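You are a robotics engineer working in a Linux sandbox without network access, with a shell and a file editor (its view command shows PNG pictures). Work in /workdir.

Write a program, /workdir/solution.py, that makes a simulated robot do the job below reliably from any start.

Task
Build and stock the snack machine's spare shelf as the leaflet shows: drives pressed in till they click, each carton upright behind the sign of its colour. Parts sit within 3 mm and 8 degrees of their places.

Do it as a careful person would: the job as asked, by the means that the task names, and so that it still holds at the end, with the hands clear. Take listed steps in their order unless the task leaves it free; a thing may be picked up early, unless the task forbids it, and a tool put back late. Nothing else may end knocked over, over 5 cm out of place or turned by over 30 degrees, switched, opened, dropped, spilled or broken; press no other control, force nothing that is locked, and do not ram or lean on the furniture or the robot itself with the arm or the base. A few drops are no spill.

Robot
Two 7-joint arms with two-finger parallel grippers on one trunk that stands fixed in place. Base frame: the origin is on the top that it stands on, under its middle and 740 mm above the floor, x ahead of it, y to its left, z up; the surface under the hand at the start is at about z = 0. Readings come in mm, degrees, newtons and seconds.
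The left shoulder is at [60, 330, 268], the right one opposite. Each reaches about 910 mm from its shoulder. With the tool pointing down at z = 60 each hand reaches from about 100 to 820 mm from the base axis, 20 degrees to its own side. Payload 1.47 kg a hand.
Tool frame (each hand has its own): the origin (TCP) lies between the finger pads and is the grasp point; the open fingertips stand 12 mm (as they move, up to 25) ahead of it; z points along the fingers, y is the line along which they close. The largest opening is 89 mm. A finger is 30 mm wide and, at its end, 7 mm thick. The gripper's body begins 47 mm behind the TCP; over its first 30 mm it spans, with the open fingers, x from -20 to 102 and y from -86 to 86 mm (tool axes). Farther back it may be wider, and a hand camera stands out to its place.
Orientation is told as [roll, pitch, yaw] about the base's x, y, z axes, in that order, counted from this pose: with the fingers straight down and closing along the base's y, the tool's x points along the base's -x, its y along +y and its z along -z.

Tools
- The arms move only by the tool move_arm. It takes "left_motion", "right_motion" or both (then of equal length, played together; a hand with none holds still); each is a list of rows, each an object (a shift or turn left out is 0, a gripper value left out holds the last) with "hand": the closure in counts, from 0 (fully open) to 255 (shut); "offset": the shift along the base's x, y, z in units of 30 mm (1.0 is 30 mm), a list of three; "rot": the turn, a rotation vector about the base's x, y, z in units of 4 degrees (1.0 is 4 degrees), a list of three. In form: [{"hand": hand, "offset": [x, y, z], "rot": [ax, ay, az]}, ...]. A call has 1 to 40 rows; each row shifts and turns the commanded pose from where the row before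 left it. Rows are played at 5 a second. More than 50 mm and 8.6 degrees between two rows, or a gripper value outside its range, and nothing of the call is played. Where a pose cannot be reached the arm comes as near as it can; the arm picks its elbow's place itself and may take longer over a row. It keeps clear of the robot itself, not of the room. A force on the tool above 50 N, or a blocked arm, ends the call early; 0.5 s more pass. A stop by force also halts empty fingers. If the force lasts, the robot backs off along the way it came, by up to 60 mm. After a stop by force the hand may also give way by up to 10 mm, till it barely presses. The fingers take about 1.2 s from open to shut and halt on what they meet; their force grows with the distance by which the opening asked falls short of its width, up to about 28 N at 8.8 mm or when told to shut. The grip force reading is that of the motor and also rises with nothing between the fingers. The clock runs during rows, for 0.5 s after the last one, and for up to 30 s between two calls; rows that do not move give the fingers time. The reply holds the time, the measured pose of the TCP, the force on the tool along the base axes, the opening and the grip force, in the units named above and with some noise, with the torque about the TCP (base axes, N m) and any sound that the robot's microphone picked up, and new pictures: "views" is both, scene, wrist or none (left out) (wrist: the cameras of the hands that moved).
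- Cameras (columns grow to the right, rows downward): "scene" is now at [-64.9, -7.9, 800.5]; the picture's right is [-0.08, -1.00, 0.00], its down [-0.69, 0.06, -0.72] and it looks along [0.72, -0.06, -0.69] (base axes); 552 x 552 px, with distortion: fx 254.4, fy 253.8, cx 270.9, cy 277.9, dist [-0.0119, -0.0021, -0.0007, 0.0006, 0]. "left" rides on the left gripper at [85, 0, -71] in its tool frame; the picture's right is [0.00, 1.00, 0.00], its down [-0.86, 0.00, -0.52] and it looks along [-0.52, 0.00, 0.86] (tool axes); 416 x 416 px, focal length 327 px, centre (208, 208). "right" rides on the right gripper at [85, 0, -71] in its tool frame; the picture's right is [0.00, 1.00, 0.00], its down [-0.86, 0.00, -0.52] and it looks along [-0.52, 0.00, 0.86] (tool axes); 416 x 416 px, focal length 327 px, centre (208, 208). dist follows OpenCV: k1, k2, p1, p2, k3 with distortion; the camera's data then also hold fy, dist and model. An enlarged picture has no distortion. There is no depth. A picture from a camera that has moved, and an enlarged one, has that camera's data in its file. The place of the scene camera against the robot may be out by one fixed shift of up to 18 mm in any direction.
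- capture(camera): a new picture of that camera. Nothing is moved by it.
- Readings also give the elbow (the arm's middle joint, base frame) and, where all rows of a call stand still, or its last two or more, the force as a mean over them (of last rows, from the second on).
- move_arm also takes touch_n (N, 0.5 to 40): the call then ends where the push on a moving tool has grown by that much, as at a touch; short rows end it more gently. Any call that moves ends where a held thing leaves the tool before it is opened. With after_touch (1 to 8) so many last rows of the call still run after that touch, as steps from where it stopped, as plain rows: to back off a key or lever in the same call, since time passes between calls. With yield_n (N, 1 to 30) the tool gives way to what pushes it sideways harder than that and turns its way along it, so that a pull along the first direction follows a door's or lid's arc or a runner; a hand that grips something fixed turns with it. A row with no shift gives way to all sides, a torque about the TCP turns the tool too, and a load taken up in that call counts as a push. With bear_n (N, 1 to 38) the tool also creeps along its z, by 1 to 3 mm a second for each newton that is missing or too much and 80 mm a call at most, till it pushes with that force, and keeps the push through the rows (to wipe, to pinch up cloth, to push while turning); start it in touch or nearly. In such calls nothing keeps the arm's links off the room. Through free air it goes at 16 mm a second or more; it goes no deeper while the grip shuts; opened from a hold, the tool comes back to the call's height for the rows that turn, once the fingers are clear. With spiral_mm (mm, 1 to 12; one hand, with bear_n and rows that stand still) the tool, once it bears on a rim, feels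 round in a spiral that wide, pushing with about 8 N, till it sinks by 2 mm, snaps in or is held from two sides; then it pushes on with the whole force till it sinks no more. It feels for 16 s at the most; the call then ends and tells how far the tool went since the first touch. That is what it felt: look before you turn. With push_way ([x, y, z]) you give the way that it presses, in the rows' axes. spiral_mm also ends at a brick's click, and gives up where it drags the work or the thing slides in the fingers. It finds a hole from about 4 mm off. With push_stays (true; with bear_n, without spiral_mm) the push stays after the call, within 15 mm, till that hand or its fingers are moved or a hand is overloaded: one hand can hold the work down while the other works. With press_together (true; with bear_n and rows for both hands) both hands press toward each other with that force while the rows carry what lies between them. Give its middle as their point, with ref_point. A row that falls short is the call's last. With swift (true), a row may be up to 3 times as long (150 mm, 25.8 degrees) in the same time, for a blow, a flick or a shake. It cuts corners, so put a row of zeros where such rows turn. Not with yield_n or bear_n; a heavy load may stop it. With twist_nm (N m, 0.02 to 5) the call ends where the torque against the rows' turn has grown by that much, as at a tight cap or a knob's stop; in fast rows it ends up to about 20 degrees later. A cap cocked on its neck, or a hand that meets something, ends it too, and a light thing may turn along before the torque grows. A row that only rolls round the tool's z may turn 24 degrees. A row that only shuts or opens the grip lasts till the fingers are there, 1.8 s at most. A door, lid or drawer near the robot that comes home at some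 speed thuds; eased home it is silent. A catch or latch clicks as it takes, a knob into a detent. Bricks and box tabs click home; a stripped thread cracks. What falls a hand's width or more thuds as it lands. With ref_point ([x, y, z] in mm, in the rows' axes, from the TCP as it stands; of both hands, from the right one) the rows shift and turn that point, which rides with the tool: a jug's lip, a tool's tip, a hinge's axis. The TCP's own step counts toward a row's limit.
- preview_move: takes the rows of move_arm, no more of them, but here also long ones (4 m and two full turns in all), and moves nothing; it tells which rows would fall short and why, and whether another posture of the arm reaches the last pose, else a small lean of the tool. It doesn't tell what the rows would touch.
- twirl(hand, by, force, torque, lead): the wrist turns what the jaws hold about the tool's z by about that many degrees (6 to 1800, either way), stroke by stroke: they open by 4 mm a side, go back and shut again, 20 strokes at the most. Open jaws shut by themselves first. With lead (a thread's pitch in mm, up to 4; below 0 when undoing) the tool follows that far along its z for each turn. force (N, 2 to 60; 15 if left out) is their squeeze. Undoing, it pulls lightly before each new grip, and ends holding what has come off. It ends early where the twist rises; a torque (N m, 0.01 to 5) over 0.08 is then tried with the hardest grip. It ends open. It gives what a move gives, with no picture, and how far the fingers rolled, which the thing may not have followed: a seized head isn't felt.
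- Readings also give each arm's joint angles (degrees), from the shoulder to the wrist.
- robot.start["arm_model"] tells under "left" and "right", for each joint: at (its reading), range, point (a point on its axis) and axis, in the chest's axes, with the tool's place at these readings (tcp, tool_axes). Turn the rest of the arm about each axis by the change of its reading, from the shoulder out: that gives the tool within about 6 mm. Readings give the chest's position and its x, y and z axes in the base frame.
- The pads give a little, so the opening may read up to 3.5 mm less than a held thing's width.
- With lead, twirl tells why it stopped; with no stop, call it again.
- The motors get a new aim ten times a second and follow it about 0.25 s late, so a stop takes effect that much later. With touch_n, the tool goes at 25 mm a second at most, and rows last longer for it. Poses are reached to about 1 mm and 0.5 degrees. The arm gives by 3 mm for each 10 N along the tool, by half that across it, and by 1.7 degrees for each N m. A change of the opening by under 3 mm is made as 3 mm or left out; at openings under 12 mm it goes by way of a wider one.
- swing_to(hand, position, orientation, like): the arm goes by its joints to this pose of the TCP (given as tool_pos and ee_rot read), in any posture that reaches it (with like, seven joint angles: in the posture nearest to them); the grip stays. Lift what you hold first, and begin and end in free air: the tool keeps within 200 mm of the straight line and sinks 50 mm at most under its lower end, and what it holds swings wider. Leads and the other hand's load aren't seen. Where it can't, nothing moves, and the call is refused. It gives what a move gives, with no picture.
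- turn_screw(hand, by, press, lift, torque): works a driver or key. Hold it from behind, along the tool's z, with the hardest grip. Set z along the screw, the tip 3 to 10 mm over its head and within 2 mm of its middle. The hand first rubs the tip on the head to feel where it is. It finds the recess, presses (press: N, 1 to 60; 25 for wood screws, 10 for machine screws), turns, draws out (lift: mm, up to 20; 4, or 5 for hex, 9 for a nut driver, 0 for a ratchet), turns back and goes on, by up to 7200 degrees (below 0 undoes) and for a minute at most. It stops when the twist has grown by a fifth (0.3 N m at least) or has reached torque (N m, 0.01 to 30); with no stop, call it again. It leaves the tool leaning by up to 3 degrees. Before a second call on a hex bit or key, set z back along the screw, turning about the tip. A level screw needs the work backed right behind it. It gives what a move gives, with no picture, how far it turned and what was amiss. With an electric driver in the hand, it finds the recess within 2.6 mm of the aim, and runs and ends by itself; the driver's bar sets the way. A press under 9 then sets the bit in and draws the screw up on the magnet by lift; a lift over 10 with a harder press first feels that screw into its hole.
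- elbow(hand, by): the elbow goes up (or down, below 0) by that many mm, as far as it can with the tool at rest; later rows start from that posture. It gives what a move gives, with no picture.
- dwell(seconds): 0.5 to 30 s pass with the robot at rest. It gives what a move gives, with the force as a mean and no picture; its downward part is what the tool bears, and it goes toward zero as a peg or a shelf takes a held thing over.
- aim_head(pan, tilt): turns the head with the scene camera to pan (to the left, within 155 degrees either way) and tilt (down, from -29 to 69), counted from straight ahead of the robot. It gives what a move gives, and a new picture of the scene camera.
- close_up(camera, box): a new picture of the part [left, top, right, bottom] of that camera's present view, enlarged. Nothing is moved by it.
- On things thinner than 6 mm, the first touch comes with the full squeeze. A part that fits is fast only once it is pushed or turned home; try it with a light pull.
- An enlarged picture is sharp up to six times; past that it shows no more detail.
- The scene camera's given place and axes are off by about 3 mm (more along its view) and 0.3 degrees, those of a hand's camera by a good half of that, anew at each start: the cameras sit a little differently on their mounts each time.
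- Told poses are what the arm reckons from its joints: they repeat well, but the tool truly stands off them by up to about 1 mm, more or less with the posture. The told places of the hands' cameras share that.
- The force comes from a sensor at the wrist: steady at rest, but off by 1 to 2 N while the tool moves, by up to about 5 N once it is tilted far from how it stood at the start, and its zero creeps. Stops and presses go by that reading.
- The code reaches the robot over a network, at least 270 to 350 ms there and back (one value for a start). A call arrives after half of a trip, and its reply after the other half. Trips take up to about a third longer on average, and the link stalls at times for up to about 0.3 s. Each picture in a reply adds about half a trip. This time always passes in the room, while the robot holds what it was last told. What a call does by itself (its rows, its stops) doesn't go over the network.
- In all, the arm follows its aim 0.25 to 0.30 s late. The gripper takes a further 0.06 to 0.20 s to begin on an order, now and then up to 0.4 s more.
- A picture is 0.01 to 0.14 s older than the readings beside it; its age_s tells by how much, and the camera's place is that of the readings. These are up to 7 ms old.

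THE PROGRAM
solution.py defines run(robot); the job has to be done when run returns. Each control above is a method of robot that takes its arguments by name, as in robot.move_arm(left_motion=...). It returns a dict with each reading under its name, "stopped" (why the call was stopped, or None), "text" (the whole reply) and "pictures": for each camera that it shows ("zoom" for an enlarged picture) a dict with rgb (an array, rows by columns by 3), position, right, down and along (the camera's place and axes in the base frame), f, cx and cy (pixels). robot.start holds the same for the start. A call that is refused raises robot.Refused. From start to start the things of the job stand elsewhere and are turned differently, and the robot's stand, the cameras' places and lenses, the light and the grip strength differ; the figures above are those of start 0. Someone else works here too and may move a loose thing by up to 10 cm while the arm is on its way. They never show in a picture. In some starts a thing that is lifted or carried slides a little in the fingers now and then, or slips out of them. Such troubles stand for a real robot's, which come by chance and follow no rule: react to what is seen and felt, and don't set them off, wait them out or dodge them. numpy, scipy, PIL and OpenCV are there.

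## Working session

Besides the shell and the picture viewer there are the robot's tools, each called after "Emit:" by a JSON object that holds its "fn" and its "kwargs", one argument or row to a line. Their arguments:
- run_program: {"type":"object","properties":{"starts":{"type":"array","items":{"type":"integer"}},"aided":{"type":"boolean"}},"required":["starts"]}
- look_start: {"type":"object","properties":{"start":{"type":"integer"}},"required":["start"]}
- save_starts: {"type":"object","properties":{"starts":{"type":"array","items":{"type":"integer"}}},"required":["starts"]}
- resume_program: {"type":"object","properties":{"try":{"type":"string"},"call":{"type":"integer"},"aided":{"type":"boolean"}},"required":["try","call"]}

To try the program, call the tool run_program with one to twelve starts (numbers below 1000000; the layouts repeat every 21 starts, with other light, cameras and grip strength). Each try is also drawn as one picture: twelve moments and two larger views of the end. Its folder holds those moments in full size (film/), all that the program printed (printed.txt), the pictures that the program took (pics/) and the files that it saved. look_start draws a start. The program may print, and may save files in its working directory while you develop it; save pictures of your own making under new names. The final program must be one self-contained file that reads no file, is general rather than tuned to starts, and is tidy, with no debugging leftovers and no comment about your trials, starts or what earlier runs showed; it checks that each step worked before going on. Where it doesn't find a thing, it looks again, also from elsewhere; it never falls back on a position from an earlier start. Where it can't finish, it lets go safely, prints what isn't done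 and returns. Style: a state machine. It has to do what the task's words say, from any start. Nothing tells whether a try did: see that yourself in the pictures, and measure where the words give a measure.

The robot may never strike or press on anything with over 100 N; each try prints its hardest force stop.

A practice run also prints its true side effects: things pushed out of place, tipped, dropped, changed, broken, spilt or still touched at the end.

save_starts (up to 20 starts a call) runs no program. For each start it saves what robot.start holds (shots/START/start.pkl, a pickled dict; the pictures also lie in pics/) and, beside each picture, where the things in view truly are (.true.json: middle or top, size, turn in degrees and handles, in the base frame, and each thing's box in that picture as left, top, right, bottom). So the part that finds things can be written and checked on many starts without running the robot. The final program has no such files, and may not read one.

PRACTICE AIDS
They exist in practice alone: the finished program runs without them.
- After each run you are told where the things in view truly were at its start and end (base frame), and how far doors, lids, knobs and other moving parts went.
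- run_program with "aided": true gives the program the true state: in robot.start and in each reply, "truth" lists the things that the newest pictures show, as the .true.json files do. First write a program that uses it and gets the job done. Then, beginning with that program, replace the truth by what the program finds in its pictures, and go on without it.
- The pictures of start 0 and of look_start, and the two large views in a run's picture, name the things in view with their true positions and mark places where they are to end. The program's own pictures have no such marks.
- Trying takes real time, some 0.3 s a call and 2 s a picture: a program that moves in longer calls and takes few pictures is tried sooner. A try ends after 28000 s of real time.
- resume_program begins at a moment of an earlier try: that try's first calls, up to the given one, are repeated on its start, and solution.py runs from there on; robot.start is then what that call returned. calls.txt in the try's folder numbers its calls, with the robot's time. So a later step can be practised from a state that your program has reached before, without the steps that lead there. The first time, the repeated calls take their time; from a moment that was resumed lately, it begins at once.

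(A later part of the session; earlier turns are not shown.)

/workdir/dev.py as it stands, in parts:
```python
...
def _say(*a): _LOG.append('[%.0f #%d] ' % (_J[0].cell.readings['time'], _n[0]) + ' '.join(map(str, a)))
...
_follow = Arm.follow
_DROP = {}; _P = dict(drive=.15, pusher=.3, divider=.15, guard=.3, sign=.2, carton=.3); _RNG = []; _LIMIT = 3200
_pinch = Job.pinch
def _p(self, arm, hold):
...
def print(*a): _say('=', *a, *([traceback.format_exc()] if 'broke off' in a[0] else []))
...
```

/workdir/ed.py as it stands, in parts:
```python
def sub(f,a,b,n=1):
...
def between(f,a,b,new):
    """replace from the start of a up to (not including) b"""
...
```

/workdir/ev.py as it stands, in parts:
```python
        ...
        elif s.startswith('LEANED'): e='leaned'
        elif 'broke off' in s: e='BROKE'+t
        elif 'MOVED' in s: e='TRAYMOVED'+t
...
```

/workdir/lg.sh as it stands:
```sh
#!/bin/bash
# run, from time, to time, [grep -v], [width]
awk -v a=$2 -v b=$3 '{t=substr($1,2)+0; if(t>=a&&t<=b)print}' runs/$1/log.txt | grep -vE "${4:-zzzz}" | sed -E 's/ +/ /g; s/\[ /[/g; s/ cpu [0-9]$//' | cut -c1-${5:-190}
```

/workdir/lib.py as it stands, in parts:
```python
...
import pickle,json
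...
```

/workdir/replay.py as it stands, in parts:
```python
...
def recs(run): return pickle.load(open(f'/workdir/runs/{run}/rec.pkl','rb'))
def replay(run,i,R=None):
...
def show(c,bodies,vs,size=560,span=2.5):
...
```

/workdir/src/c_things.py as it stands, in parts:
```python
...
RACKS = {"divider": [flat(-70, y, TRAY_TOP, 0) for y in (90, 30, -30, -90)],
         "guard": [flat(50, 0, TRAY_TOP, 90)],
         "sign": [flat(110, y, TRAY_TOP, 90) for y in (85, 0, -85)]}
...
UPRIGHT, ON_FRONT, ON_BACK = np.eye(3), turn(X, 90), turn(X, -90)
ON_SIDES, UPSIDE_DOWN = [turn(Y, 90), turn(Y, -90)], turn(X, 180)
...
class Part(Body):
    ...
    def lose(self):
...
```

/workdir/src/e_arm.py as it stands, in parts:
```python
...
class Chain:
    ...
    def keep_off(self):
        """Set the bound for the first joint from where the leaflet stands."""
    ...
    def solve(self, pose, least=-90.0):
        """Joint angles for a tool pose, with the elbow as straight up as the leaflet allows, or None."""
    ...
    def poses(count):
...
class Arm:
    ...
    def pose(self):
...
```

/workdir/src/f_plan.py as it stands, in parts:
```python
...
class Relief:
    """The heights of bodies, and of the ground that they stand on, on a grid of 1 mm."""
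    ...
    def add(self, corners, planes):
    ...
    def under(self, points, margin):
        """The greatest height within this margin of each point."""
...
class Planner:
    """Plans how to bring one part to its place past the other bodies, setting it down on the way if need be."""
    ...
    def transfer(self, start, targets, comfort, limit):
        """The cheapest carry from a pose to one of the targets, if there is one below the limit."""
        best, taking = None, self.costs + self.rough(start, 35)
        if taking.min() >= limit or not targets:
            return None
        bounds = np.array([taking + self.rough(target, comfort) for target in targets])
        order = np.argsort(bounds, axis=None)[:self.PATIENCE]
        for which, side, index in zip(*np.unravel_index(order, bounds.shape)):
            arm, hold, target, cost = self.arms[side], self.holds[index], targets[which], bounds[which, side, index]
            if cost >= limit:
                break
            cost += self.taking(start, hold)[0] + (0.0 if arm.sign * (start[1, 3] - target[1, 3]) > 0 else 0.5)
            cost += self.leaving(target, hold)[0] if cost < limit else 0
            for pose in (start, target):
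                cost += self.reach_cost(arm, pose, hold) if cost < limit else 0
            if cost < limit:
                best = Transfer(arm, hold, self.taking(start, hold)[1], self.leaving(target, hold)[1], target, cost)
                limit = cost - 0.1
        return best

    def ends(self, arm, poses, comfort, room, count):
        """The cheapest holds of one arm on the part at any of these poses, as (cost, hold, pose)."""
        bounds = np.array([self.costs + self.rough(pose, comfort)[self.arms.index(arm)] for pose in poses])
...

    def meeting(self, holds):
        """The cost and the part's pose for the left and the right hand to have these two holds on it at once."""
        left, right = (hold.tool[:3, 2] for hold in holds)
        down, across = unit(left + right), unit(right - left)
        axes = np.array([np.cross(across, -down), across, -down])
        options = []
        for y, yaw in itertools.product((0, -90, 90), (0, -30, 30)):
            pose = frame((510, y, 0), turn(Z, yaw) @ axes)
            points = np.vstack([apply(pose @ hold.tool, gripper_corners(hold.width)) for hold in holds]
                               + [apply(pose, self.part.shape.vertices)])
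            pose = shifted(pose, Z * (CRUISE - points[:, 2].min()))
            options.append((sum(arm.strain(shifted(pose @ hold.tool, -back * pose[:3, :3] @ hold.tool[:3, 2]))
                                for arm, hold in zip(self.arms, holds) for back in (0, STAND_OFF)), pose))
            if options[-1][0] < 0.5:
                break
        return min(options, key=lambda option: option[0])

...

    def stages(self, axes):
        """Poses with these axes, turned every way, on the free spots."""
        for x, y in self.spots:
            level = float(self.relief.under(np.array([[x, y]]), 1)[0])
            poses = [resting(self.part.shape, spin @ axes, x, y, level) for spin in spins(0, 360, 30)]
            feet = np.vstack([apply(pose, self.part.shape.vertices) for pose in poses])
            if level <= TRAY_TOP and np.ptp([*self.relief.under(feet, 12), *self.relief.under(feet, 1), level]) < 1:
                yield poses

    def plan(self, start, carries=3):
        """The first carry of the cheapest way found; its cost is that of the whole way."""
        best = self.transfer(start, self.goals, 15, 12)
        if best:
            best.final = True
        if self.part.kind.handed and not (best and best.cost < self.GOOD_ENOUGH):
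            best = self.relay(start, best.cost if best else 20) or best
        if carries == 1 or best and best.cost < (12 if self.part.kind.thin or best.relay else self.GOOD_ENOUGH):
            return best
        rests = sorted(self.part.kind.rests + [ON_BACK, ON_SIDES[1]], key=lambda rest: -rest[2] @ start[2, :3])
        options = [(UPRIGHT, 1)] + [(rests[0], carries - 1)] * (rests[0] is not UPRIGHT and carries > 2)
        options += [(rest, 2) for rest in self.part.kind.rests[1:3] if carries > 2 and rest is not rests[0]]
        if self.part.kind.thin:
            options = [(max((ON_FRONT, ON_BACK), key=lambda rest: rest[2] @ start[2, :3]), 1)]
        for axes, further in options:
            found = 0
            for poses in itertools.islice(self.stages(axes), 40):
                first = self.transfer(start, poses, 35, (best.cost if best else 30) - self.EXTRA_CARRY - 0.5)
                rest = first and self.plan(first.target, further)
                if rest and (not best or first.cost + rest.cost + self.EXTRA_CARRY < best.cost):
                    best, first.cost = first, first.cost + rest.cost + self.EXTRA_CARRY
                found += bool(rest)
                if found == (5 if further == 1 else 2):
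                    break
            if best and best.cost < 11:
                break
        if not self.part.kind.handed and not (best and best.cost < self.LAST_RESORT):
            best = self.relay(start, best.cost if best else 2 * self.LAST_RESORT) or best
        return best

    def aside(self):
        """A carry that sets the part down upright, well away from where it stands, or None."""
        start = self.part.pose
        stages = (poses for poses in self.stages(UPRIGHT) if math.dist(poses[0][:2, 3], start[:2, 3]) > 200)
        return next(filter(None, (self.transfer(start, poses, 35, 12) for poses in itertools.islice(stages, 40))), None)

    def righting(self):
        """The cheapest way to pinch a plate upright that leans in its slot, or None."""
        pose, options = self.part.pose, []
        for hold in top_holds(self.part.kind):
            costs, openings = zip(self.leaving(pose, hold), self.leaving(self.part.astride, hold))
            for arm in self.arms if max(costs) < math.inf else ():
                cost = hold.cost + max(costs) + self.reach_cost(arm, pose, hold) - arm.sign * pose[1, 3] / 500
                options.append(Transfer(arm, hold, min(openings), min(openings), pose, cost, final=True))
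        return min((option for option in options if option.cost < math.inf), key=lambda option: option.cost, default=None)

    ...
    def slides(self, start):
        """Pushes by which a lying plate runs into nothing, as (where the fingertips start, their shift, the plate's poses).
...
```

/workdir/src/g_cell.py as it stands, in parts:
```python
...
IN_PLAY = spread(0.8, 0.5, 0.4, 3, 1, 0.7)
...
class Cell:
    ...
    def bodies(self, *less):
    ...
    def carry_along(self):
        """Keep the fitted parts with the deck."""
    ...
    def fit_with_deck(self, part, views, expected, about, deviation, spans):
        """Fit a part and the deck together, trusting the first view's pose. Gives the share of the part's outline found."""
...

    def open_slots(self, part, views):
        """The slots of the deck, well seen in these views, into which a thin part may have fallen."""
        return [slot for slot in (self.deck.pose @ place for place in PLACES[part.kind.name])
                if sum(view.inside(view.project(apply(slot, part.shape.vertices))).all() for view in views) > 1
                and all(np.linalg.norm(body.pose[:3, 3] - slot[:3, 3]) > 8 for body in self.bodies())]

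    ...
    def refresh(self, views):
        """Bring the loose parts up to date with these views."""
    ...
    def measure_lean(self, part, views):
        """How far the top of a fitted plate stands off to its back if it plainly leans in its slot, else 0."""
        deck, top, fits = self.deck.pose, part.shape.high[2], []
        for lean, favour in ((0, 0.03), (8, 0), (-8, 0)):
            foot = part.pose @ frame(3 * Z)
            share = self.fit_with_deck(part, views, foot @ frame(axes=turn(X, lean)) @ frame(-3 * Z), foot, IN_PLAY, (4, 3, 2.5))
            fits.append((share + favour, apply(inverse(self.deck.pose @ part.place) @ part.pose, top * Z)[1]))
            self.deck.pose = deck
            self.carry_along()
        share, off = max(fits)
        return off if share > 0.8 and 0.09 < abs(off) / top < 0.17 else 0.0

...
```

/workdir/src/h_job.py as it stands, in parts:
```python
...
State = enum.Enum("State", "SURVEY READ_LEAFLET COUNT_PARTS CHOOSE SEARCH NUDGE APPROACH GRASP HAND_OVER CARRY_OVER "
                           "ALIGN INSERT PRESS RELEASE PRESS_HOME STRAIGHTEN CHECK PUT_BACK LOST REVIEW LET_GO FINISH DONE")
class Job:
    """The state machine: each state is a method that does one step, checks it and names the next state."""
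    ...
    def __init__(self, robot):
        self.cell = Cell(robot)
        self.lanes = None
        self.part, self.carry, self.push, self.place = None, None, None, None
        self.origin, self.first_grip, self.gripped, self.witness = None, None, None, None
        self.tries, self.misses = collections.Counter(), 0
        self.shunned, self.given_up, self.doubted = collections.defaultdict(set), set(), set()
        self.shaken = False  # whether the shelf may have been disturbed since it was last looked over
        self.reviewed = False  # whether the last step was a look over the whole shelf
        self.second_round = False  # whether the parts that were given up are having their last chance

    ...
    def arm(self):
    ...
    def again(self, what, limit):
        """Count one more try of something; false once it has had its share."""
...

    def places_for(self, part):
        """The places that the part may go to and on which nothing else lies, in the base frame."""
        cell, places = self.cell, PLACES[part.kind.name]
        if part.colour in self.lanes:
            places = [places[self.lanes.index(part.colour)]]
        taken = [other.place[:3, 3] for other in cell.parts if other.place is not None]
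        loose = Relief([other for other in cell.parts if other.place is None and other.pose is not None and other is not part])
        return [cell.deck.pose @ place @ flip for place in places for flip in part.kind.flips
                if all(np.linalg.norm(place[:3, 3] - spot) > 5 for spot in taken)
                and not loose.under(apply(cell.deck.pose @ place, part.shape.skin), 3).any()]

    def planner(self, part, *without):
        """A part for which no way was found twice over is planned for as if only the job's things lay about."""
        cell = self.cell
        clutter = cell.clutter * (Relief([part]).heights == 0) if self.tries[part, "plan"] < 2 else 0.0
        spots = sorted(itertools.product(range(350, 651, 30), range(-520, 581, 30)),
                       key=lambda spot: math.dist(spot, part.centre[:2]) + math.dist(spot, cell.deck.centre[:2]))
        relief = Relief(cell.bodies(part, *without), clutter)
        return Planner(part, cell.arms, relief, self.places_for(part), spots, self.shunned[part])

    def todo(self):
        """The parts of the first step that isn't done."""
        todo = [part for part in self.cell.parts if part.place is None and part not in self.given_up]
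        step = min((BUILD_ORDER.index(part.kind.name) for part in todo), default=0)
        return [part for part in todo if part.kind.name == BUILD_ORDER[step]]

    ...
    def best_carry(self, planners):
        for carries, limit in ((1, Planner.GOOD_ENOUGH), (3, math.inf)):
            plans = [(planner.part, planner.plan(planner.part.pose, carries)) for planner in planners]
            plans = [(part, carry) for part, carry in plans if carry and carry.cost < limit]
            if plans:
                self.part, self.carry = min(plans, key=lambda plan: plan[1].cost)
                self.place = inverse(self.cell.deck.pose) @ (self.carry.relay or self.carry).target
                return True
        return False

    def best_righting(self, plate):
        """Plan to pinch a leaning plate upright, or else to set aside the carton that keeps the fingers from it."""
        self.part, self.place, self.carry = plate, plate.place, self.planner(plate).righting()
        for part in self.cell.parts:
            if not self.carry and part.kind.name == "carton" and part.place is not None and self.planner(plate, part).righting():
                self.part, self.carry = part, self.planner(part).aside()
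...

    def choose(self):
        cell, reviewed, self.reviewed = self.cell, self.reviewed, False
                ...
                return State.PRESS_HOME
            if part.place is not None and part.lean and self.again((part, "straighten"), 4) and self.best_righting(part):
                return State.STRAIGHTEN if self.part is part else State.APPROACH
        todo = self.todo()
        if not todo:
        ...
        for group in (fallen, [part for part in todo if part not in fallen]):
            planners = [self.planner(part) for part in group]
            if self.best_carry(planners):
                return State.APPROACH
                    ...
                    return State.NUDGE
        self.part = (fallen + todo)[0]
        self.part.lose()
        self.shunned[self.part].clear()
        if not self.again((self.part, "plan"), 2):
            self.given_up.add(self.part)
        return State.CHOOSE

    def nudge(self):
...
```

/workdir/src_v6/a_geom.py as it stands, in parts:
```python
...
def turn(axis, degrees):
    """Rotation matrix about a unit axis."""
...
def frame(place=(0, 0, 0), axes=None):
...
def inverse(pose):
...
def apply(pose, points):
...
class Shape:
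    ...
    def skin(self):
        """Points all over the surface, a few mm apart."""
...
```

```bash
cd /workdir; ./lg.sh 030_start137 1670 1900 "follow_deck\|trays\|touch\|RELEASE\|GRASP >\|APPROACH > GR\|CARRY_OVER >\|divider True\|pusher True\|carton True\|sign True" 230
```

```text
[1684 #782] follow_deck r207 True 0.87 [531.3 -22. ] -85.64
[1684 #782] sits_right r208 pusher True 0.97 off [-0.3 0.5 -0.1 -0.2 0.2 0.3] | err [1. -0.3 -0.3] tilt 0 yaw -86.0 lean 0.0
[1684 #782] sits_right r209 pusher True 0.82 off [-0.5 0.7 -0.1 -0.6 -0.2 -1. ] | err [1.2 -1.2 -0.3] tilt 0 yaw -87.0 lean 0.0
[1684 #782] sits_right r210 pusher True 0.8 off [0. 0.4 -0.1 -0.2 -0.6 0.9] | err [0.2 -0.7 -0.3] tilt 0 yaw -86.0 lean 0.0
[1684 #782] sits_right r211 divider True 0.91 off [0.2 -2.8 -0.1 6.3 -0.4 0.2] | err [0.7 3.5 -0.4] tilt 7 yaw -86.0 lean -5.5
[1684 #782] sits_right r212 divider True 0.89 off [-0.1 -0.8 -0. 0.3 -0.3 2.1] | err [-0.9 -0.6 -0.4] tilt 0 yaw 94.0 lean 0.0
[1684 #782] sits_right r213 divider True 0.98 off [0.1 0.3 -0. -0.2 0.1 0. ] | err [-0.7 -1.3 -0.4] tilt 0 yaw 94.0 lean 0.0
[1684 #782] sits_right r214 divider True 0.96 off [0.4 0. 0. -0.1 -0.1 -0.1] | err [-1.1 -0.4 -0.4] tilt 0 yaw 94.0 lean 0.0
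[1684 #782] sits_right r215 guard False 0.09 off [0.2 0.7 0. -0. 0.1 -0.1] | err [0.6 -2.3 -0.4] tilt 9 yaw -86.0 lean 0.0
[1702 #786] sits_right r216 guard False 0.66 off [0.7 3.7 0. -1.3 0.1 0. ] | err [0.4 -2.3 -0.4] tilt 9 yaw -86.0 lean 0.0
[1702 #786] sits_right r217 red sign True 1.0 off [0.2 -0.5 -0. 0.1 0.2 0.1] | err [0.6 -0.3 -0.4] tilt 0 yaw -85.0 lean 0.0
[1702 #786] sits_right r218 green sign True 0.88 off [-0.1 -0.1 -0. -0. -0.1 0.7] | err [0.5 -0.9 -0.4] tilt 0 yaw 94.0 lean 0.0
[1702 #786] sits_right r219 blue sign True 1.0 off [0.2 -0.1 0. 0. 0.2 0.5] | err [-0.8 0.7 -0.4] tilt 0 yaw 95.0 lean 0.0
[1702 #786] sits_right r220 red carton True 0.86 off [-0.1 -0.4 -0.5 -0.4 0. -0.3] | err [0. 0.6 -0.9] tilt 0 yaw -86.0 lean 0.0
[1702 #786] sits_right r221 green carton True 0.98 off [0.3 -0.1 -0.3 -0.2 0.2 0.2] | err [-0.1 0.1 -0.9] tilt 0 yaw -85.0 lean 0.0
[1702 #786] sits_right r222 blue carton True 0.82 off [-0.2 -0.7 -0.6 -1.1 -0.2 0.1] | err [-0.1 -0. -0.9] tilt 0 yaw 94.0 lean 0.0
[1702 #786] REVIEW > CHOOSE cpu 10
[1702 #786] CHOOSE > STRAIGHTEN
[1720 #790] follow_deck r223 True 0.81 [532.6 -21.1] -85.79
[1730 #794] STRAIGHTEN > RELEASE
[1733 #796] RELEASE > CHECK
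[1734 #798] follow_deck r224 True 0.79 [532.3 -21. ] -85.80
[1734 #798] sits_right r225 divider True 0.92 off [0.4 -0.3 -0.1 0.3 -0.4 0. ] | err [-0.3 -0.3 -0.4] tilt 0 yaw -86.0 lean 0.0
[1734 #798] = divider is in its place
[1734 #798] CHECK > CHOOSE
[1734 #798] CHOOSE > SEARCH
[1740 #801] trays [0.2 -0.6 0.1] [0.1 -0.1 -0. ] 
[1755 #807] refresh r226 found | missing guard
[1775 #813] refresh r227 found guard [472.2 -26.3 25. ] | missing 
[1787 #817] SEARCH > CHOOSE cpu 12
[1787 #817] CHOOSE > CHOOSE
[1787 #817] CHOOSE > SEARCH
[1787 #819] trays [-0. -0.1 0. ] [-0. 0. -0.] 
[1804 #825] refresh r228 found | missing guard
[1822 #831] refresh r229 found guard [471.2 -26.4 24.7] | missing 
[1833 #835] SEARCH > CHOOSE cpu 11
[1833 #835] CHOOSE > CHOOSE
[1833 #835] CHOOSE > SEARCH
[1833 #837] trays [0.1 0.1 -0. ] [-0. -0. -0.] 
[1850 #843] refresh r230 found | missing guard
[1868 #849] refresh r231 found guard [471.3 -26.5 24.6] | missing 
[1880 #853] SEARCH > CHOOSE cpu 12
[1880 #853] CHOOSE > CHOOSE
[1880 #853] CHOOSE > REVIEW
[1890 #857] follow_deck r232 True 0.78 [530.9 -21.9] -85.71
[1890 #857] sits_right r233 pusher True 0.98 off [-0.1 0.4 -0.2 -0. 0.6 -0. ] | err [0.9 -0.6 -0.3] tilt 0 yaw -86.0 lean 0.0
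[1890 #857] sits_right r234 pusher True 0.84 off [-0.4 0.7 -0.1 -0.6 -0.1 -1.1] | err [1.2 -1.3 -0.3] tilt 0 yaw -87.0 lean 0.0
[1890 #857] sits_right r235 pusher True 0.8 off [0.2 0.3 -0.1 -0.1 -0.6 0.6] | err [0.1 -0.8 -0.3] tilt 0 yaw -86.0 lean 0.0
[1890 #857] sits_right r236 divider True 0.83 off [0.9 -1.7 -0. 3.6 -0.3 0.9] | err [0.6 0.6 -0.4] tilt 0 yaw -86.0 lean 0.0
[1890 #857] sits_right r237 divider True 0.96 off [0. 0.8 0. -0.4 0.1 -0.1] | err [-1. -1.1 -0.4] tilt 0 yaw 94.0 lean 0.0
[1890 #857] sits_right r238 divider True 0.98 off [0.2 0.1 -0.1 -0.7 0. 0.1] | err [-0.9 -1.2 -0.4] tilt 0 yaw 94.0 lean 0.0
[1890 #857] sits_right r239 divider True 0.97 off [0.3 -0.1 -0. -0.3 0.1 -0.2] | err [-1.2 -0.3 -0.4] tilt 0 yaw 94.0 lean 0.0
[1890 #857] sits_right r240 red sign True 0.96 off [0.4 -0.6 -0. 0.1 0.1 0.2] | err [0.5 -0.4 -0.4] tilt 0 yaw -85.0 lean 0.0
[1890 #857] sits_right r241 green sign True 1.0 off [-0.1 0.1 -0.1 -0.1 -0.2 0.5] | err [0.3 -1.1 -0.4] tilt 0 yaw 94.0 lean 0.0
[1890 #857] sits_right r242 blue sign True 1.0 off [0.3 -0.1 0. 0. 0.3 0.6] | err [-0.6 0.8 -0.4] tilt 0 yaw 95.0 lean 0.0
[1890 #857] sits_right r243 red carton True 0.89 off [-0.1 -0.4 -0.5 -0.4 0.1 -0.2] | err [-0.1 0.4 -0.9] tilt 0 yaw -86.0 lean 0.0
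[1890 #857] sits_right r244 green carton True 0.98 off [0.4 -0.2 -0.3 -0.4 0.3 0.1] | err [-0.3 -0.1 -0.9] tilt 0 yaw -85.0 lean 0.0
[1890 #857] sits_right r245 blue carton True 0.81 off [-0.4 -0.8 -0.5 -1.2 -0.2 -0.1] | err [0. 0.1 -0.9] tilt 0 yaw 94.0 lean 0.0
[1890 #857] REVIEW > CHOOSE
[1890 #857] CHOOSE > SEARCH
```

```bash
cd /workdir; cat tcase.py | head -40; cat > t43.py <<'E'
from replay import *
c,p,vs,r=replay('030_start137',216)
deck, top = c.deck.pose, p.shape.high[2]
for lean in (0,8,-8):
    foot=p.pose@frame(3*Z); s=c.fit_with_deck(p,vs,foot@frame(axes=turn(X,lean))@frame(-3*Z),foot,IN_PLAY,(4,3,2.5))
    print(lean,s,apply(inverse(c.deck.pose@p.place)@p.pose,top*Z)); 
    if lean==-8: ims=show(c,[p],vs,640)
    c.deck.pose=deck; c.carry_along()
c,p,vs,r=replay('030_start127',66)
c2,*_=replay('030_start127',67)
ims+=show(c2,[q for q in c2.parts if q.kind.name=='pusher' and q.pose is not None],vs[:2],640)
cv2.imwrite('/tmp/a.png',np.vstack([np.hstack(ims[:2]),np.hstack(ims[2:])]))
E
python3 t43.py
```

```text
from sheet import *
from tplan import case
def planned(run,i,name):
    R=recs(run); st=[(p,pl) for p,pl,_ in R[i]['state']]
    rb=type('R',(),{})(); rb.start=pickle.load(open('/workdir/shots/1/start.pkl','rb')); idx=[q.name for q in Cell(rb).parts].index(name) if isinstance(name,str) else name
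    j,c,p=case(('','',idx,st)); return j,c,p,j.planner(p)
0 0.7003891050583657 [ 0.7  4.5 33.7]
8 0.07142857142857142 [ 0.2 -3.8 33.7]
-8 0.6953125 [ 0.7  4.6 33.5]
```

View /tmp/a.png

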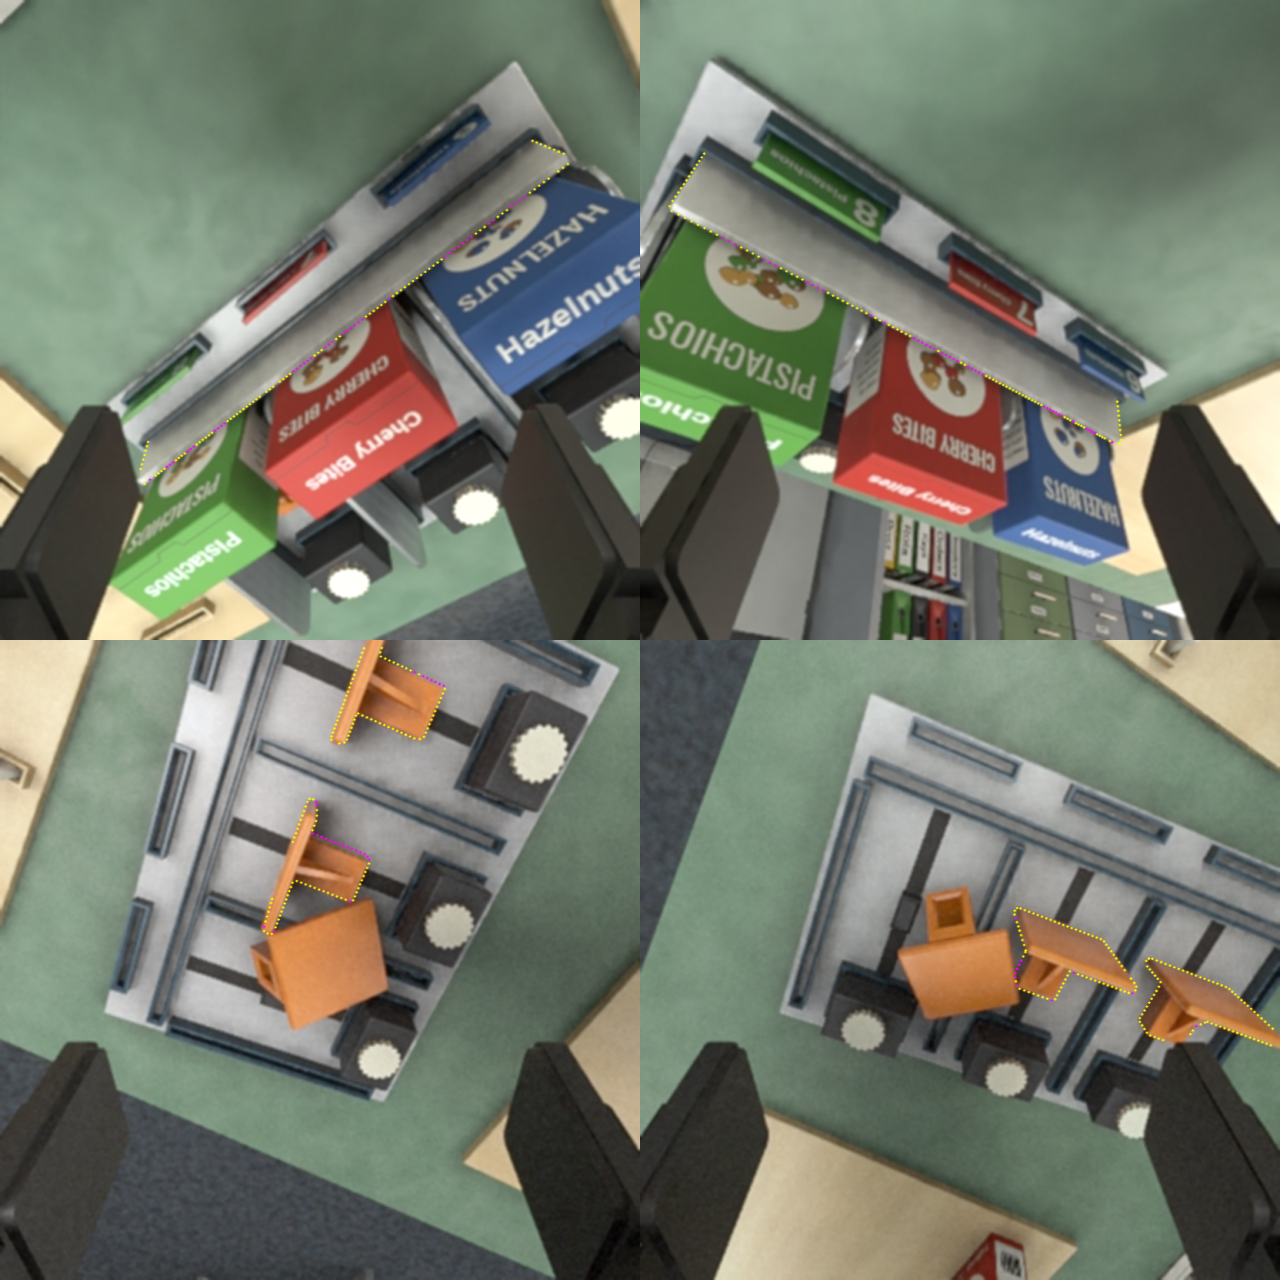

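```bash
cd /workdir; cat tplan.py | head -30; python3 - <<'E'
from ed import *
sub('g_cell.py','share > 0.8 and 0.09','share > 0.65 and 0.09')
between('h_job.py','''    def best_righting(self''','''    def choose(self''','''    def make_way(self, part, solve):
        """Plan to set aside a fitted neighbour without which the planner's method `solve` finds a way for this part."""
        fitted = [other for other in self.cell.parts if other.place is not None and not other.latched and other is not part]
        skins = {other: apply(other.pose, other.shape.skin[::3]) for other in fitted + [part]}
        near = sorted(fitted, key=lambda other: cdist(skins[other], skins[part]).min())[:6]
        for group in [[other] for other in near] + [near] if near and self.again((part, "make way"), 4) else ():
            for other in group if solve(self.planner(part, *group)) else ():
                self.part, self.carry = other, self.planner(other).aside(self.cell.free_slots(other))
                if self.carry:
                    self.hemmed_in, other.place, other.last_seen = part, None, None
                    return True
        return False

''')
sub('h_job.py','''            if part.place is not None and part.lean and self.again((part, "straighten"), 4) and self.best_righting(part):
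                return State.STRAIGHTEN if self.part is part else State.APPROACH
''','''            if part.place is not None and part.lean and self.again((part, "straighten"), 4):
                self.part, self.place, self.carry = part, part.place, self.planner(part).righting()
                if self.carry:
                    return State.STRAIGHTEN
                if self.make_way(part, Planner.righting):
                    return State.APPROACH
''')
sub('h_job.py','''            planners = [self.planner(part) for part in group]
''','''            planners = [self.planner(part) for part in group]
''')
sub('h_job.py','''        self.part = (fallen + todo)[0]
        self.part.lose()
        self.shunned[self.part].clear()
        if not self.again((self.part, "plan"), 2):
            self.given_up.add(self.part)
        return State.CHOOSE
''','''        stuck = (fallen + todo)[0]
        self.shunned[stuck].clear()
        if self.tries[stuck, "plan"] and self.make_way(stuck, Planner.plan):
            return State.APPROACH
        if self.again((stuck, "plan"), 2):
            stuck.lose()
        else:
            self.given_up.add(stuck)
        return State.CHOOSE
''')
sub('h_job.py','''        """The parts of the first step that isn't done."""
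        todo = [part for part in self.cell.parts if part.place is None and part not in self.given_up]
''','''        """The part for which way was made, or else the parts of the first step that isn't done."""
        todo = [part for part in self.cell.parts if part.place is None and part not in self.given_up]
        if self.hemmed_in in todo:
            return [self.hemmed_in]
''')
sub('h_job.py','''self.origin, self.first_grip, self.gripped, self.witness = None, None, None, None''','''self.origin, self.first_grip, self.gripped, self.witness, self.hemmed_in = None, None, None, None, None''')
sub('h_job.py','planner.plan(planner.part.pose, carries)','planner.plan(carries=carries)')
sub('f_plan.py','''    def plan(self, start, carries=3):
        """The first carry of the cheapest way found; its cost is that of the whole way."""
''','''    def plan(self, start=None, carries=3):
        """The first carry of the cheapest way found from this pose or the present one; its cost is that of the whole way."""
        start = self.part.pose if start is None else start
''')
between('f_plan.py','''    def aside(self):''','''    def righting(''','''    def aside(self, slots):
        """A carry that sets a plate into one of these slots, or another part upright on a spot well away, or None."""
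        start = self.part.pose
        stages = (poses for poses in self.stages(UPRIGHT) if math.dist(poses[0][:2, 3], start[:2, 3]) > 200)
        choices = [slots] if self.part.kind.thin else itertools.islice(stages, 40)
        return next(filter(None, (self.transfer(start, poses, 35, 12) for poses in choices)), None)

''')
sub('g_cell.py','''    def open_slots(self''','''    def free_slots(self, part):
        """The poses in which the part could stand in the rack."""
        slots = [self.rack.pose @ slot @ flip for slot in RACKS.get(part.kind.name, ()) for flip in part.kind.flips]
        loose = Relief([other for other in self.parts if other.pose is not None])
        return [slot for slot in slots if not loose.under(apply(slot, part.shape.skin), 3).any()]

    def open_slots(self''')
E
./mk.sh dev.py
cat > t42.py <<'E'
from replay import *
for run,i,idx in (('030_start127',67,None),('030_start137',232,10)):
    R=recs(run); c,p,vs,r=replay(run,i,R)
    c2=replay(run,i-1,R)
    for a in c.arms: a.chain.keep_off()
    q=[x for x in c.parts if x.pose is None][0]
    cc,_,vv,_=c2; cc.refresh(vv); q.pose=cc.parts[c.parts.index(q)].pose; print(q.name,q.centre)
    J=Job.__new__(Job); J.cell=c; J.lanes=['blue','red','green']; J.tries=collections.Counter(); J.shunned=collections.defaultdict(set)
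    for x in c.parts: x.latched=x.kind.name=='drive'
    t=time.time(); ok=J.make_way(q,Planner.plan)
    print(run,q.name,ok,ok and (J.part.name,J.part.centre,J.carry.arm.side,J.carry.target[:3,3],round(J.carry.cost,1)),'%.1f'%(time.time()-t))
    if ok:
        J.part.pose=J.carry.target; tr=J.planner(q).plan(); print(tr.cost,tr.final,tr.relay,tr.hold.width,tr.hold.tool[:3,3])
E
python3 t42.py
```

```text
from sheet import *
class _R: pass
def case(C):
    run,name,idx,st=C; rb=_R(); rb.start=pickle.load(open('/workdir/shots/1/start.pkl','rb')); j=Job(rb); c=j.cell; j.lanes=['blue','red','green']
    for b,(pose,place) in zip([c.deck,c.leaflet,c.tray,c.rack]+c.parts,st):
        b.pose=pose
        if isinstance(b,Part): b.place=place
    p=c.parts[idx]
    for a in c.arms: a.chain.keep_off()
    for q in c.parts:
        if q is not p and q.place is None and q.pose is not None and (level_at([c.deck],*q.centre[:2]) or q.kind.thin and c.slot_of(q) is None): q.pose=None
    return j,c,p
if __name__=='__main__':
  for k,C in pickle.load(open(f'cases{sys.argv[1]}.pkl','rb')).items():
    if len(sys.argv)>2 and str(k) not in sys.argv[2:]: continue
    j,c,p=case(C); t0=time.time(); pl=j.planner(p); t=pl.plan(p.pose,3)
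    print(k,p.name[-4:],'g%d'%len(pl.goals) if not pl.goals else '','NONE' +str((lambda d:d and (d.arm.side,d.shift))(pl.nudge(p.pose))) if not t else ('F' if t.final else 'R' if t.relay else 'S')+'%.0f'%t.cost,'%.0fs'%(time.time()-t0) if time.time()-t0>4 else '',end='| ',flush=True)
pusher [548.6  26.7  18.1]
030_start127 pusher True ('pusher', array([502.3,   4.8,  37.7]), 'right', array([350., 140.,   0.]), np.float64(1.1)) 1.8
7.285533248759453 False <lib.Transfer object at 0x7fbe4ef5a690> 56 [  0.  -17.4   9.2]
guard [471.3 -26.5  24.6]
030_start137 guard True ('red carton', array([492.5, -24.1,  54.1]), 'right', array([500., 200.,   8.]), np.float64(0.5)) 0.6
3.3699049380678634 True None 4 [ 0.   0.  49.2]
```

```bash
cd /workdir; python3 - <<'E'
from ed import *
between('h_job.py','''    def make_way(self''','''    def choose(self''','''    def make_way(self, part, solve):
        """Plan to set aside a neighbour of the part or of its place, without which this method of the planner finds a way."""
        others = [other for other in self.cell.parts if other.pose is not None and not other.latched and other is not part]
        ends = np.vstack([apply(pose, part.shape.skin[::5]) for pose in [part.pose] + self.places_for(part, *others)])
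        near = sorted(others, key=lambda other: cdist(apply(other.pose, other.shape.skin[::5]), ends).min())[:8]
        for group in [[other] for other in near] + [near] if self.again((part, "make way"), 4) else ():
            for other in group if solve(self.planner(part, *group)) else ():
                self.part, self.carry = other, self.planner(other).aside(self.cell.free_slots(other))
                if self.carry:
                    self.hemmed_in, other.place = part, None
                    return True
        return False

''')
sub('h_job.py','''    def places_for(self, part):''','''    def places_for(self, part, *without):''')
sub('h_job.py','''        loose = Relief([other for other in cell.parts if other.place is None and other.pose is not None and other is not part])
''','''        loose = Relief([other for other in cell.bodies(part, *without) if other in cell.parts and other.place is None])
''')
sub('h_job.py','relief, self.places_for(part), spots','relief, self.places_for(part, *without), spots')
between('f_plan.py','''    def aside(self, slots):''','''    def righting(''','''    def aside(self, slots):
        """A carry that sets the part into one of these slots, or else down on a spot well away, or None."""
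        start = self.part.pose
        stages = (poses for poses in self.stages(self.rests(start)[0]) if math.dist(poses[0][:2, 3], start[:2, 3]) > 200)
        choices = itertools.chain([slots], itertools.islice(stages, 40))
        return next(filter(None, (self.transfer(start, poses, 35, 12) for poses in choices)), None)

''')
sub('f_plan.py','''        rests = sorted(self.part.kind.rests + [ON_BACK, ON_SIDES[1]], key=lambda rest: -rest[2] @ start[2, :3])
        options = [(UPRIGHT, 1)] + [(rests[0], carries - 1)] * (rests[0] is not UPRIGHT and carries > 2)
        options += [(rest, 2) for rest in self.part.kind.rests[1:3] if carries > 2 and rest is not rests[0]]
        if self.part.kind.thin:
            options = [(max((ON_FRONT, ON_BACK), key=lambda rest: rest[2] @ start[2, :3]), 1)]
        for axes, further in options:
''','''        nearest = self.nearest_rest(start)
        options = [(UPRIGHT, 1)] + [(nearest, carries - 1)] * (nearest is not UPRIGHT and carries > 2)
        options += [(rest, 2) for rest in self.part.kind.rests[1:3] if carries > 2 and rest is not nearest]
        for axes, further in [(nearest, 1)] if self.part.kind.thin else options:
''')
sub('f_plan.py','self.stages(self.rests(start)[0])','self.stages(self.nearest_rest(start))')
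sub('f_plan.py','''    def stages(self, axes):''','''    def nearest_rest(self, pose):
        """The way of lying on the table that is most like this pose."""
        rests = [ON_FRONT, ON_BACK] if self.part.kind.thin else self.part.kind.rests + [ON_BACK, ON_SIDES[1]]
        return max(rests, key=lambda rest: rest[2] @ pose[2, :3])

    def stages(self, axes):''')
E
./mk.sh dev.py; python3 t42.py; sed -n '/def choose/,/def nudge/p' src/h_job.py; ./lg.sh 030_start127 2140 2230 "follow_deck|sits_right|trays" 200;  ./lg.sh 030_start127 2640 3210 "follow_deck|sits_right|touch|SEARCH >|> SEARCH|trays|confirm" 200 | head -60
```

```text
pusher [548.6  26.7  18.1]
030_start127 pusher True ('pusher', array([502.3,   4.8,  37.7]), 'right', array([350., 140.,   0.]), np.float64(1.1)) 1.7
7.285533248759453 False <lib.Transfer object at 0x7f4dc0cf2570> 56 [  0.  -17.4   9.2]
guard [471.3 -26.5  24.6]
030_start137 guard True ('red carton', array([492.5, -24.1,  54.1]), 'right', array([500., 200.,   8.]), np.float64(0.5)) 0.5
3.3699049380678634 True None 4 [ 0.   0.  49.2]
    def choose(self):
        cell, reviewed, self.reviewed = self.cell, self.reviewed, False
        for part in cell.parts:
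            if part.place is None and part.pose is not None and (not part.kind.thin or part in self.given_up):
                self.note_if_in_place(part)
            if part.kind.name == "drive" and part.place is not None and not part.latched and self.again((part, "press"), 2):
                self.part = part
                return State.PRESS_HOME
            if part.place is not None and part.lean and self.again((part, "straighten"), 4):
                self.part, self.place, self.carry = part, part.place, self.planner(part).righting()
                if self.carry:
                    return State.STRAIGHTEN
                if self.make_way(part, Planner.righting):
                    return State.APPROACH
        todo = self.todo()
        if not todo:
            return State.FINISH if reviewed else State.REVIEW
        self.part = next((part for part in todo if part.pose is None), None)
        if self.part:
            return State.SEARCH
        fallen = [part for part in todo if part.last_seen is not None]
        for group in (fallen, [part for part in todo if part not in fallen]):
            planners = [self.planner(part) for part in group]
            if self.best_carry(planners):
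                return State.APPROACH
            if any(self.note_if_in_place(part) for part in group):
                return State.CHOOSE
            for planner in planners:
                self.part, self.push = planner.part, planner.nudge(planner.part.pose)
                if self.push and self.again((self.part, "nudge"), 5):
                    return State.NUDGE
        stuck = (fallen + todo)[0]
        self.shunned[stuck].clear()
        if self.tries[stuck, "plan"] and self.make_way(stuck, Planner.plan):
            return State.APPROACH
        if self.again((stuck, "plan"), 2):
            stuck.lose()
        else:
            self.given_up.add(stuck)
        return State.CHOOSE

    def nudge(self):
[2140 #1049] sight_load r300 0.97 n3 grip [-0.6 0. 0.1 -0.1 -0.3 -0.1] deck [503.2 6.8] 8.72 | err [-0.3 -1.4 -0.1] tilt 0 yaw -171.0
[2146 #1051] touch right at [540.6 43.8 100.9] short [0.2 -0.8 23.8] F [1.6 0.7 0.9] T [-0.09, 0.2, 0.01]
[2146 #1052] ALIGN > PUT_BACK
[2160 #1055] touch right at [439.1 -365.3 59.5] short [-0.6 -0.4 3.5] F [1.5 0.1 1.4] T [-0.1, 0.21, -0.01]
[2164 #1057] PUT_BACK > CHOOSE
[2164 #1057] CHOOSE > SEARCH
[2181 #1066] confirm r302 red sign True 0.97 [601.4 -360.2 22. ] moved [-0. -0.1 -0. 0. -0. 0. ] | err [-0.2 -1.4 -0. ] tilt 0 yaw 90.0
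[2181 #1066] confirm r303 divider True 0.9 [421.6 -363.9 32. ] moved [0.2 1. -0. -0.6 -0. 0.1] | err [1.6 1.1 -0. ] tilt 0 yaw 90.0
[2181 #1066] refresh r301 found divider [421.6 -363.9 32. ] | missing pusher
[2181 #1066] SEARCH > REVIEW
[2197 #1072] REVIEW > CHOOSE
[2197 #1072] CHOOSE > APPROACH divider [421.6 -363.9 32. ] right to place [542.2 26.5 6.8] cost 2.1 w3 open 31/15 tilt 10/10 tcp [6.3 0. 59.7]
[2197 #1072] APPROACH > CHOOSE
[2197 #1072] CHOOSE > APPROACH guard [541.5 -275. 25. ] right to place [511.6 -55.3 6.8] cost 1.7 w4 open 32/13 tilt 0/0 tcp [0. 0. 43.7]
[2210 #1076] confirm r310 guard True 1.0 [541. -275.2 25. ] moved [-0.5 -0.2 -0. -0. -0.2 -0. ] | err [-0.2 -1. -0. ] tilt 0 yaw 90.0
[2210 #1076] APPROACH > GRASP
[2220 #1080] GRASP > CARRY_OVER width 4.1 F [2.2 0.8 -0.1] grip 25.7
[2222 #1081] ! move_arm stopped in row 7 (right hand): the held thing left the tool; the commanded pose is now the measured one | thud
[2222 #1081] SHORT right [13.1 -94.5 -0.5 -0.1 -0.2 -42.3] [-14.3 8.7 30.3 119.1 -5.8 53.4 77.6] [2.4 0.7 0.2] ['heard: thud', 'stopped in row 7 (right hand): the held thing left the tool; the command
[2222 #1081] CARRY_OVER > LOST width 0.0 F [2.4 0.7 0.2] grip 23.0
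[2222 #1081] = guard slipped out of the fingers
[2224 #1082] LOST > CHOOSE
[2224 #1082] CHOOSE > SEARCH
[2640 #1275] INSERT > RELEASE off seat [-0.2 -0.5 -1. ] F [-0.7 -0.7 0.3]
[2643 #1277] RELEASE > CHECK
[2644 #1279] = red carton is in its place
[2644 #1279] CHECK > CHOOSE
[2644 #1279] CHOOSE > CHOOSE cpu 245
[2690 #1286] refresh r362 found | missing green carton
[2713 #1298] refresh r364 found green carton [394.7 335.1 55.5] | missing 
[2716 #1301] CHOOSE > CHOOSE cpu 238
[2768 #1314] refresh r365 found green carton [394.7 335. 55.5] | missing 
[2771 #1317] CHOOSE > CHOOSE cpu 237
[2771 #1317] CHOOSE > REVIEW
[2812 #1321] REVIEW > CHOOSE
[2812 #1321] CHOOSE > STRAIGHTEN
[2839 #1328] STRAIGHTEN > RELEASE
[2843 #1330] RELEASE > CHECK
[2844 #1332] = guard is in its place
[2844 #1332] CHECK > CHOOSE
[2844 #1332] CHOOSE > APPROACH pusher [546.2 16.2 24.8] right to relay [510. 0. 144.8] cost 6.8 w5 open 21/17 tilt 35/55 tcp [-42.7 -17.6 6.5]
[2857 #1337] APPROACH > CHOOSE
[2883 #1349] refresh r382 found pusher [549.3 27.6 17.9] [0.0, -0.89, -0.45] | missing green carton
[2883 #1349] CHOOSE > CHOOSE
[2914 #1361] refresh r383 found pusher [549.4 27.5 17.8] [0.01, -0.89, -0.45] | missing green carton
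[2914 #1361] CHOOSE > CHOOSE
[2945 #1373] refresh r384 found pusher [549.4 27.4 17.7] [0.0, -0.89, -0.45] | missing green carton
[2945 #1373] CHOOSE > CHOOSE
[2945 #1373] CHOOSE > APPROACH divider [420.8 -364.4 32. ] right to place [543.4 25.9 6.8] cost 0.3 w3 open 31/15 tilt 0/0 tcp [0. 0. 44.1]
[2963 #1379] APPROACH > GRASP
[2973 #1383] GRASP > CARRY_OVER width 3.0 F [2.3 0.3 -0.3] grip 24.9
[2976 #1384] ! move_arm stopped in row 11 (right hand): the held thing left the tool; the commanded pose is now the measured one | thud
[2976 #1384] SHORT right [-44.4 -140.9 -1.4 -0.4 0.2 -35.2] [4.5 8.7 22.5 118.4 -4.4 54. -34. ] [2.5 0.5 0.4] ['heard: thud', 'stopped in row 11 (right hand): the held thing left the tool; the command
[2976 #1384] CARRY_OVER > LOST width 0.0 F [2.5 0.5 0.4] grip 22.5
[2976 #1384] = divider slipped out of the fingers
[2978 #1385] LOST > CHOOSE
[2997 #1394] refresh r386 found pusher [551.5 27.5 21.8] [0.0, -0.89, -0.46]; divider [455.7 -159.9 13.9] [-0.15, -0.97, -0.17] | missing green carton
[3015 #1399] REVIEW > CHOOSE
[3015 #1399] CHOOSE > NUDGE divider [455.7 -159.9 13.9] right by [-19.9 -1.7 0. ]
[3052 #1404] NUDGE > CHOOSE
[3073 #1413] refresh r398 found divider [440.3 -163.6 14.8] [0.14, 0.97, -0.18] | missing green carton
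[3073 #1413] CHOOSE > NUDGE divider [440.3 -163.6 14.8] right by [14.5 13.8 0. ] cpu 10
[3098 #1417] NUDGE > CHOOSE
[3116 #1426] refresh r399 found divider [449. -149.7 12.5] [0.13, 0.98, -0.16] | missing green carton
[3116 #1426] CHOOSE > NUDGE divider [449. -149.7 12.5] right by [20. 1.4 0. ] cpu 11
[3142 #1430] NUDGE > CHOOSE
[3162 #1440] refresh r400 found divider [454.7 -149.4 14.3] [0.14, 0.96, -0.22] | missing green carton
[3162 #1440] CHOOSE > NUDGE divider [454.7 -149.4 14.3] right by [20. -0.4 0. ] cpu 10
[3187 #1444] NUDGE > CHOOSE
[3206 #1453] refresh r401 found divider [467.6 -153.8 14.6] [0.16, 0.97, -0.18] | missing green carton
[3206 #1453] = DEV TIME LIMIT
```

```bash
cd /workdir; python3 - <<'E'
from ed import *
sub('f_plan.py','''            return best
        nearest = self.nearest_rest(start)''','''            return best
        if not self.has_end():
            return None
        nearest = self.nearest_rest(start)''')
sub('f_plan.py','''    def meeting(self, holds):''','''    def has_end(self):
        """Whether a hand can put the part in its place at all."""
        return any(self.goals and self.ends(arm, self.goals, 15, self.leaving, 1) for arm in self.arms)

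    def meeting(self, holds):''')
sub('f_plan.py','''        options = []
        for tips, shift, (after, short) in self.slides(start) if self.part.kind.thin and abs(start[2, 1]) > 0.85 else ():''','''        options, lying = [], self.part.kind.thin and abs(start[2, 1]) > 0.85
        for tips, shift, (after, short) in self.slides(start) if lying and self.has_end() else ():''')
sub('dev.py','''_pinch = Job.pinch''','''_mw = Job.make_way
def _mwl(self, part, solve):
    t = time.process_time(); r = _mw(self, part, solve); _say('  MAKEWAY', part.name, solve.__name__, r, r and self.part.name, 'cpu %.0f' % (time.process_time() - t)); return r
Job.make_way = _mwl
_pinch = Job.pinch''')
sub('ev.py',"""        elif 'broke off' in s""","""        elif s.startswith('MAKEWAY'): e='MW'+('+' if 'True' in s else '-')+t
        elif 'broke off' in s""")
sub('dev.py','_LIMIT = 3200','_LIMIT = 2600')
E
./mk.sh dev.py; python3 t42.py
```

```text
pusher [548.6  26.7  18.1]
030_start127 pusher True ('pusher', array([502.3,   4.8,  37.7]), 'right', array([350., 140.,   0.]), np.float64(1.1)) 1.7
7.285533248759453 False <lib.Transfer object at 0x7fa7c7e9e570> 56 [  0.  -17.4   9.2]
guard [471.3 -26.5  24.6]
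030_start137 guard True ('red carton', array([492.5, -24.1,  54.1]), 'right', array([500., 200.,   8.]), np.float64(0.5)) 0.6
3.3699049380678634 True None 4 [ 0.   0.  49.2]
```

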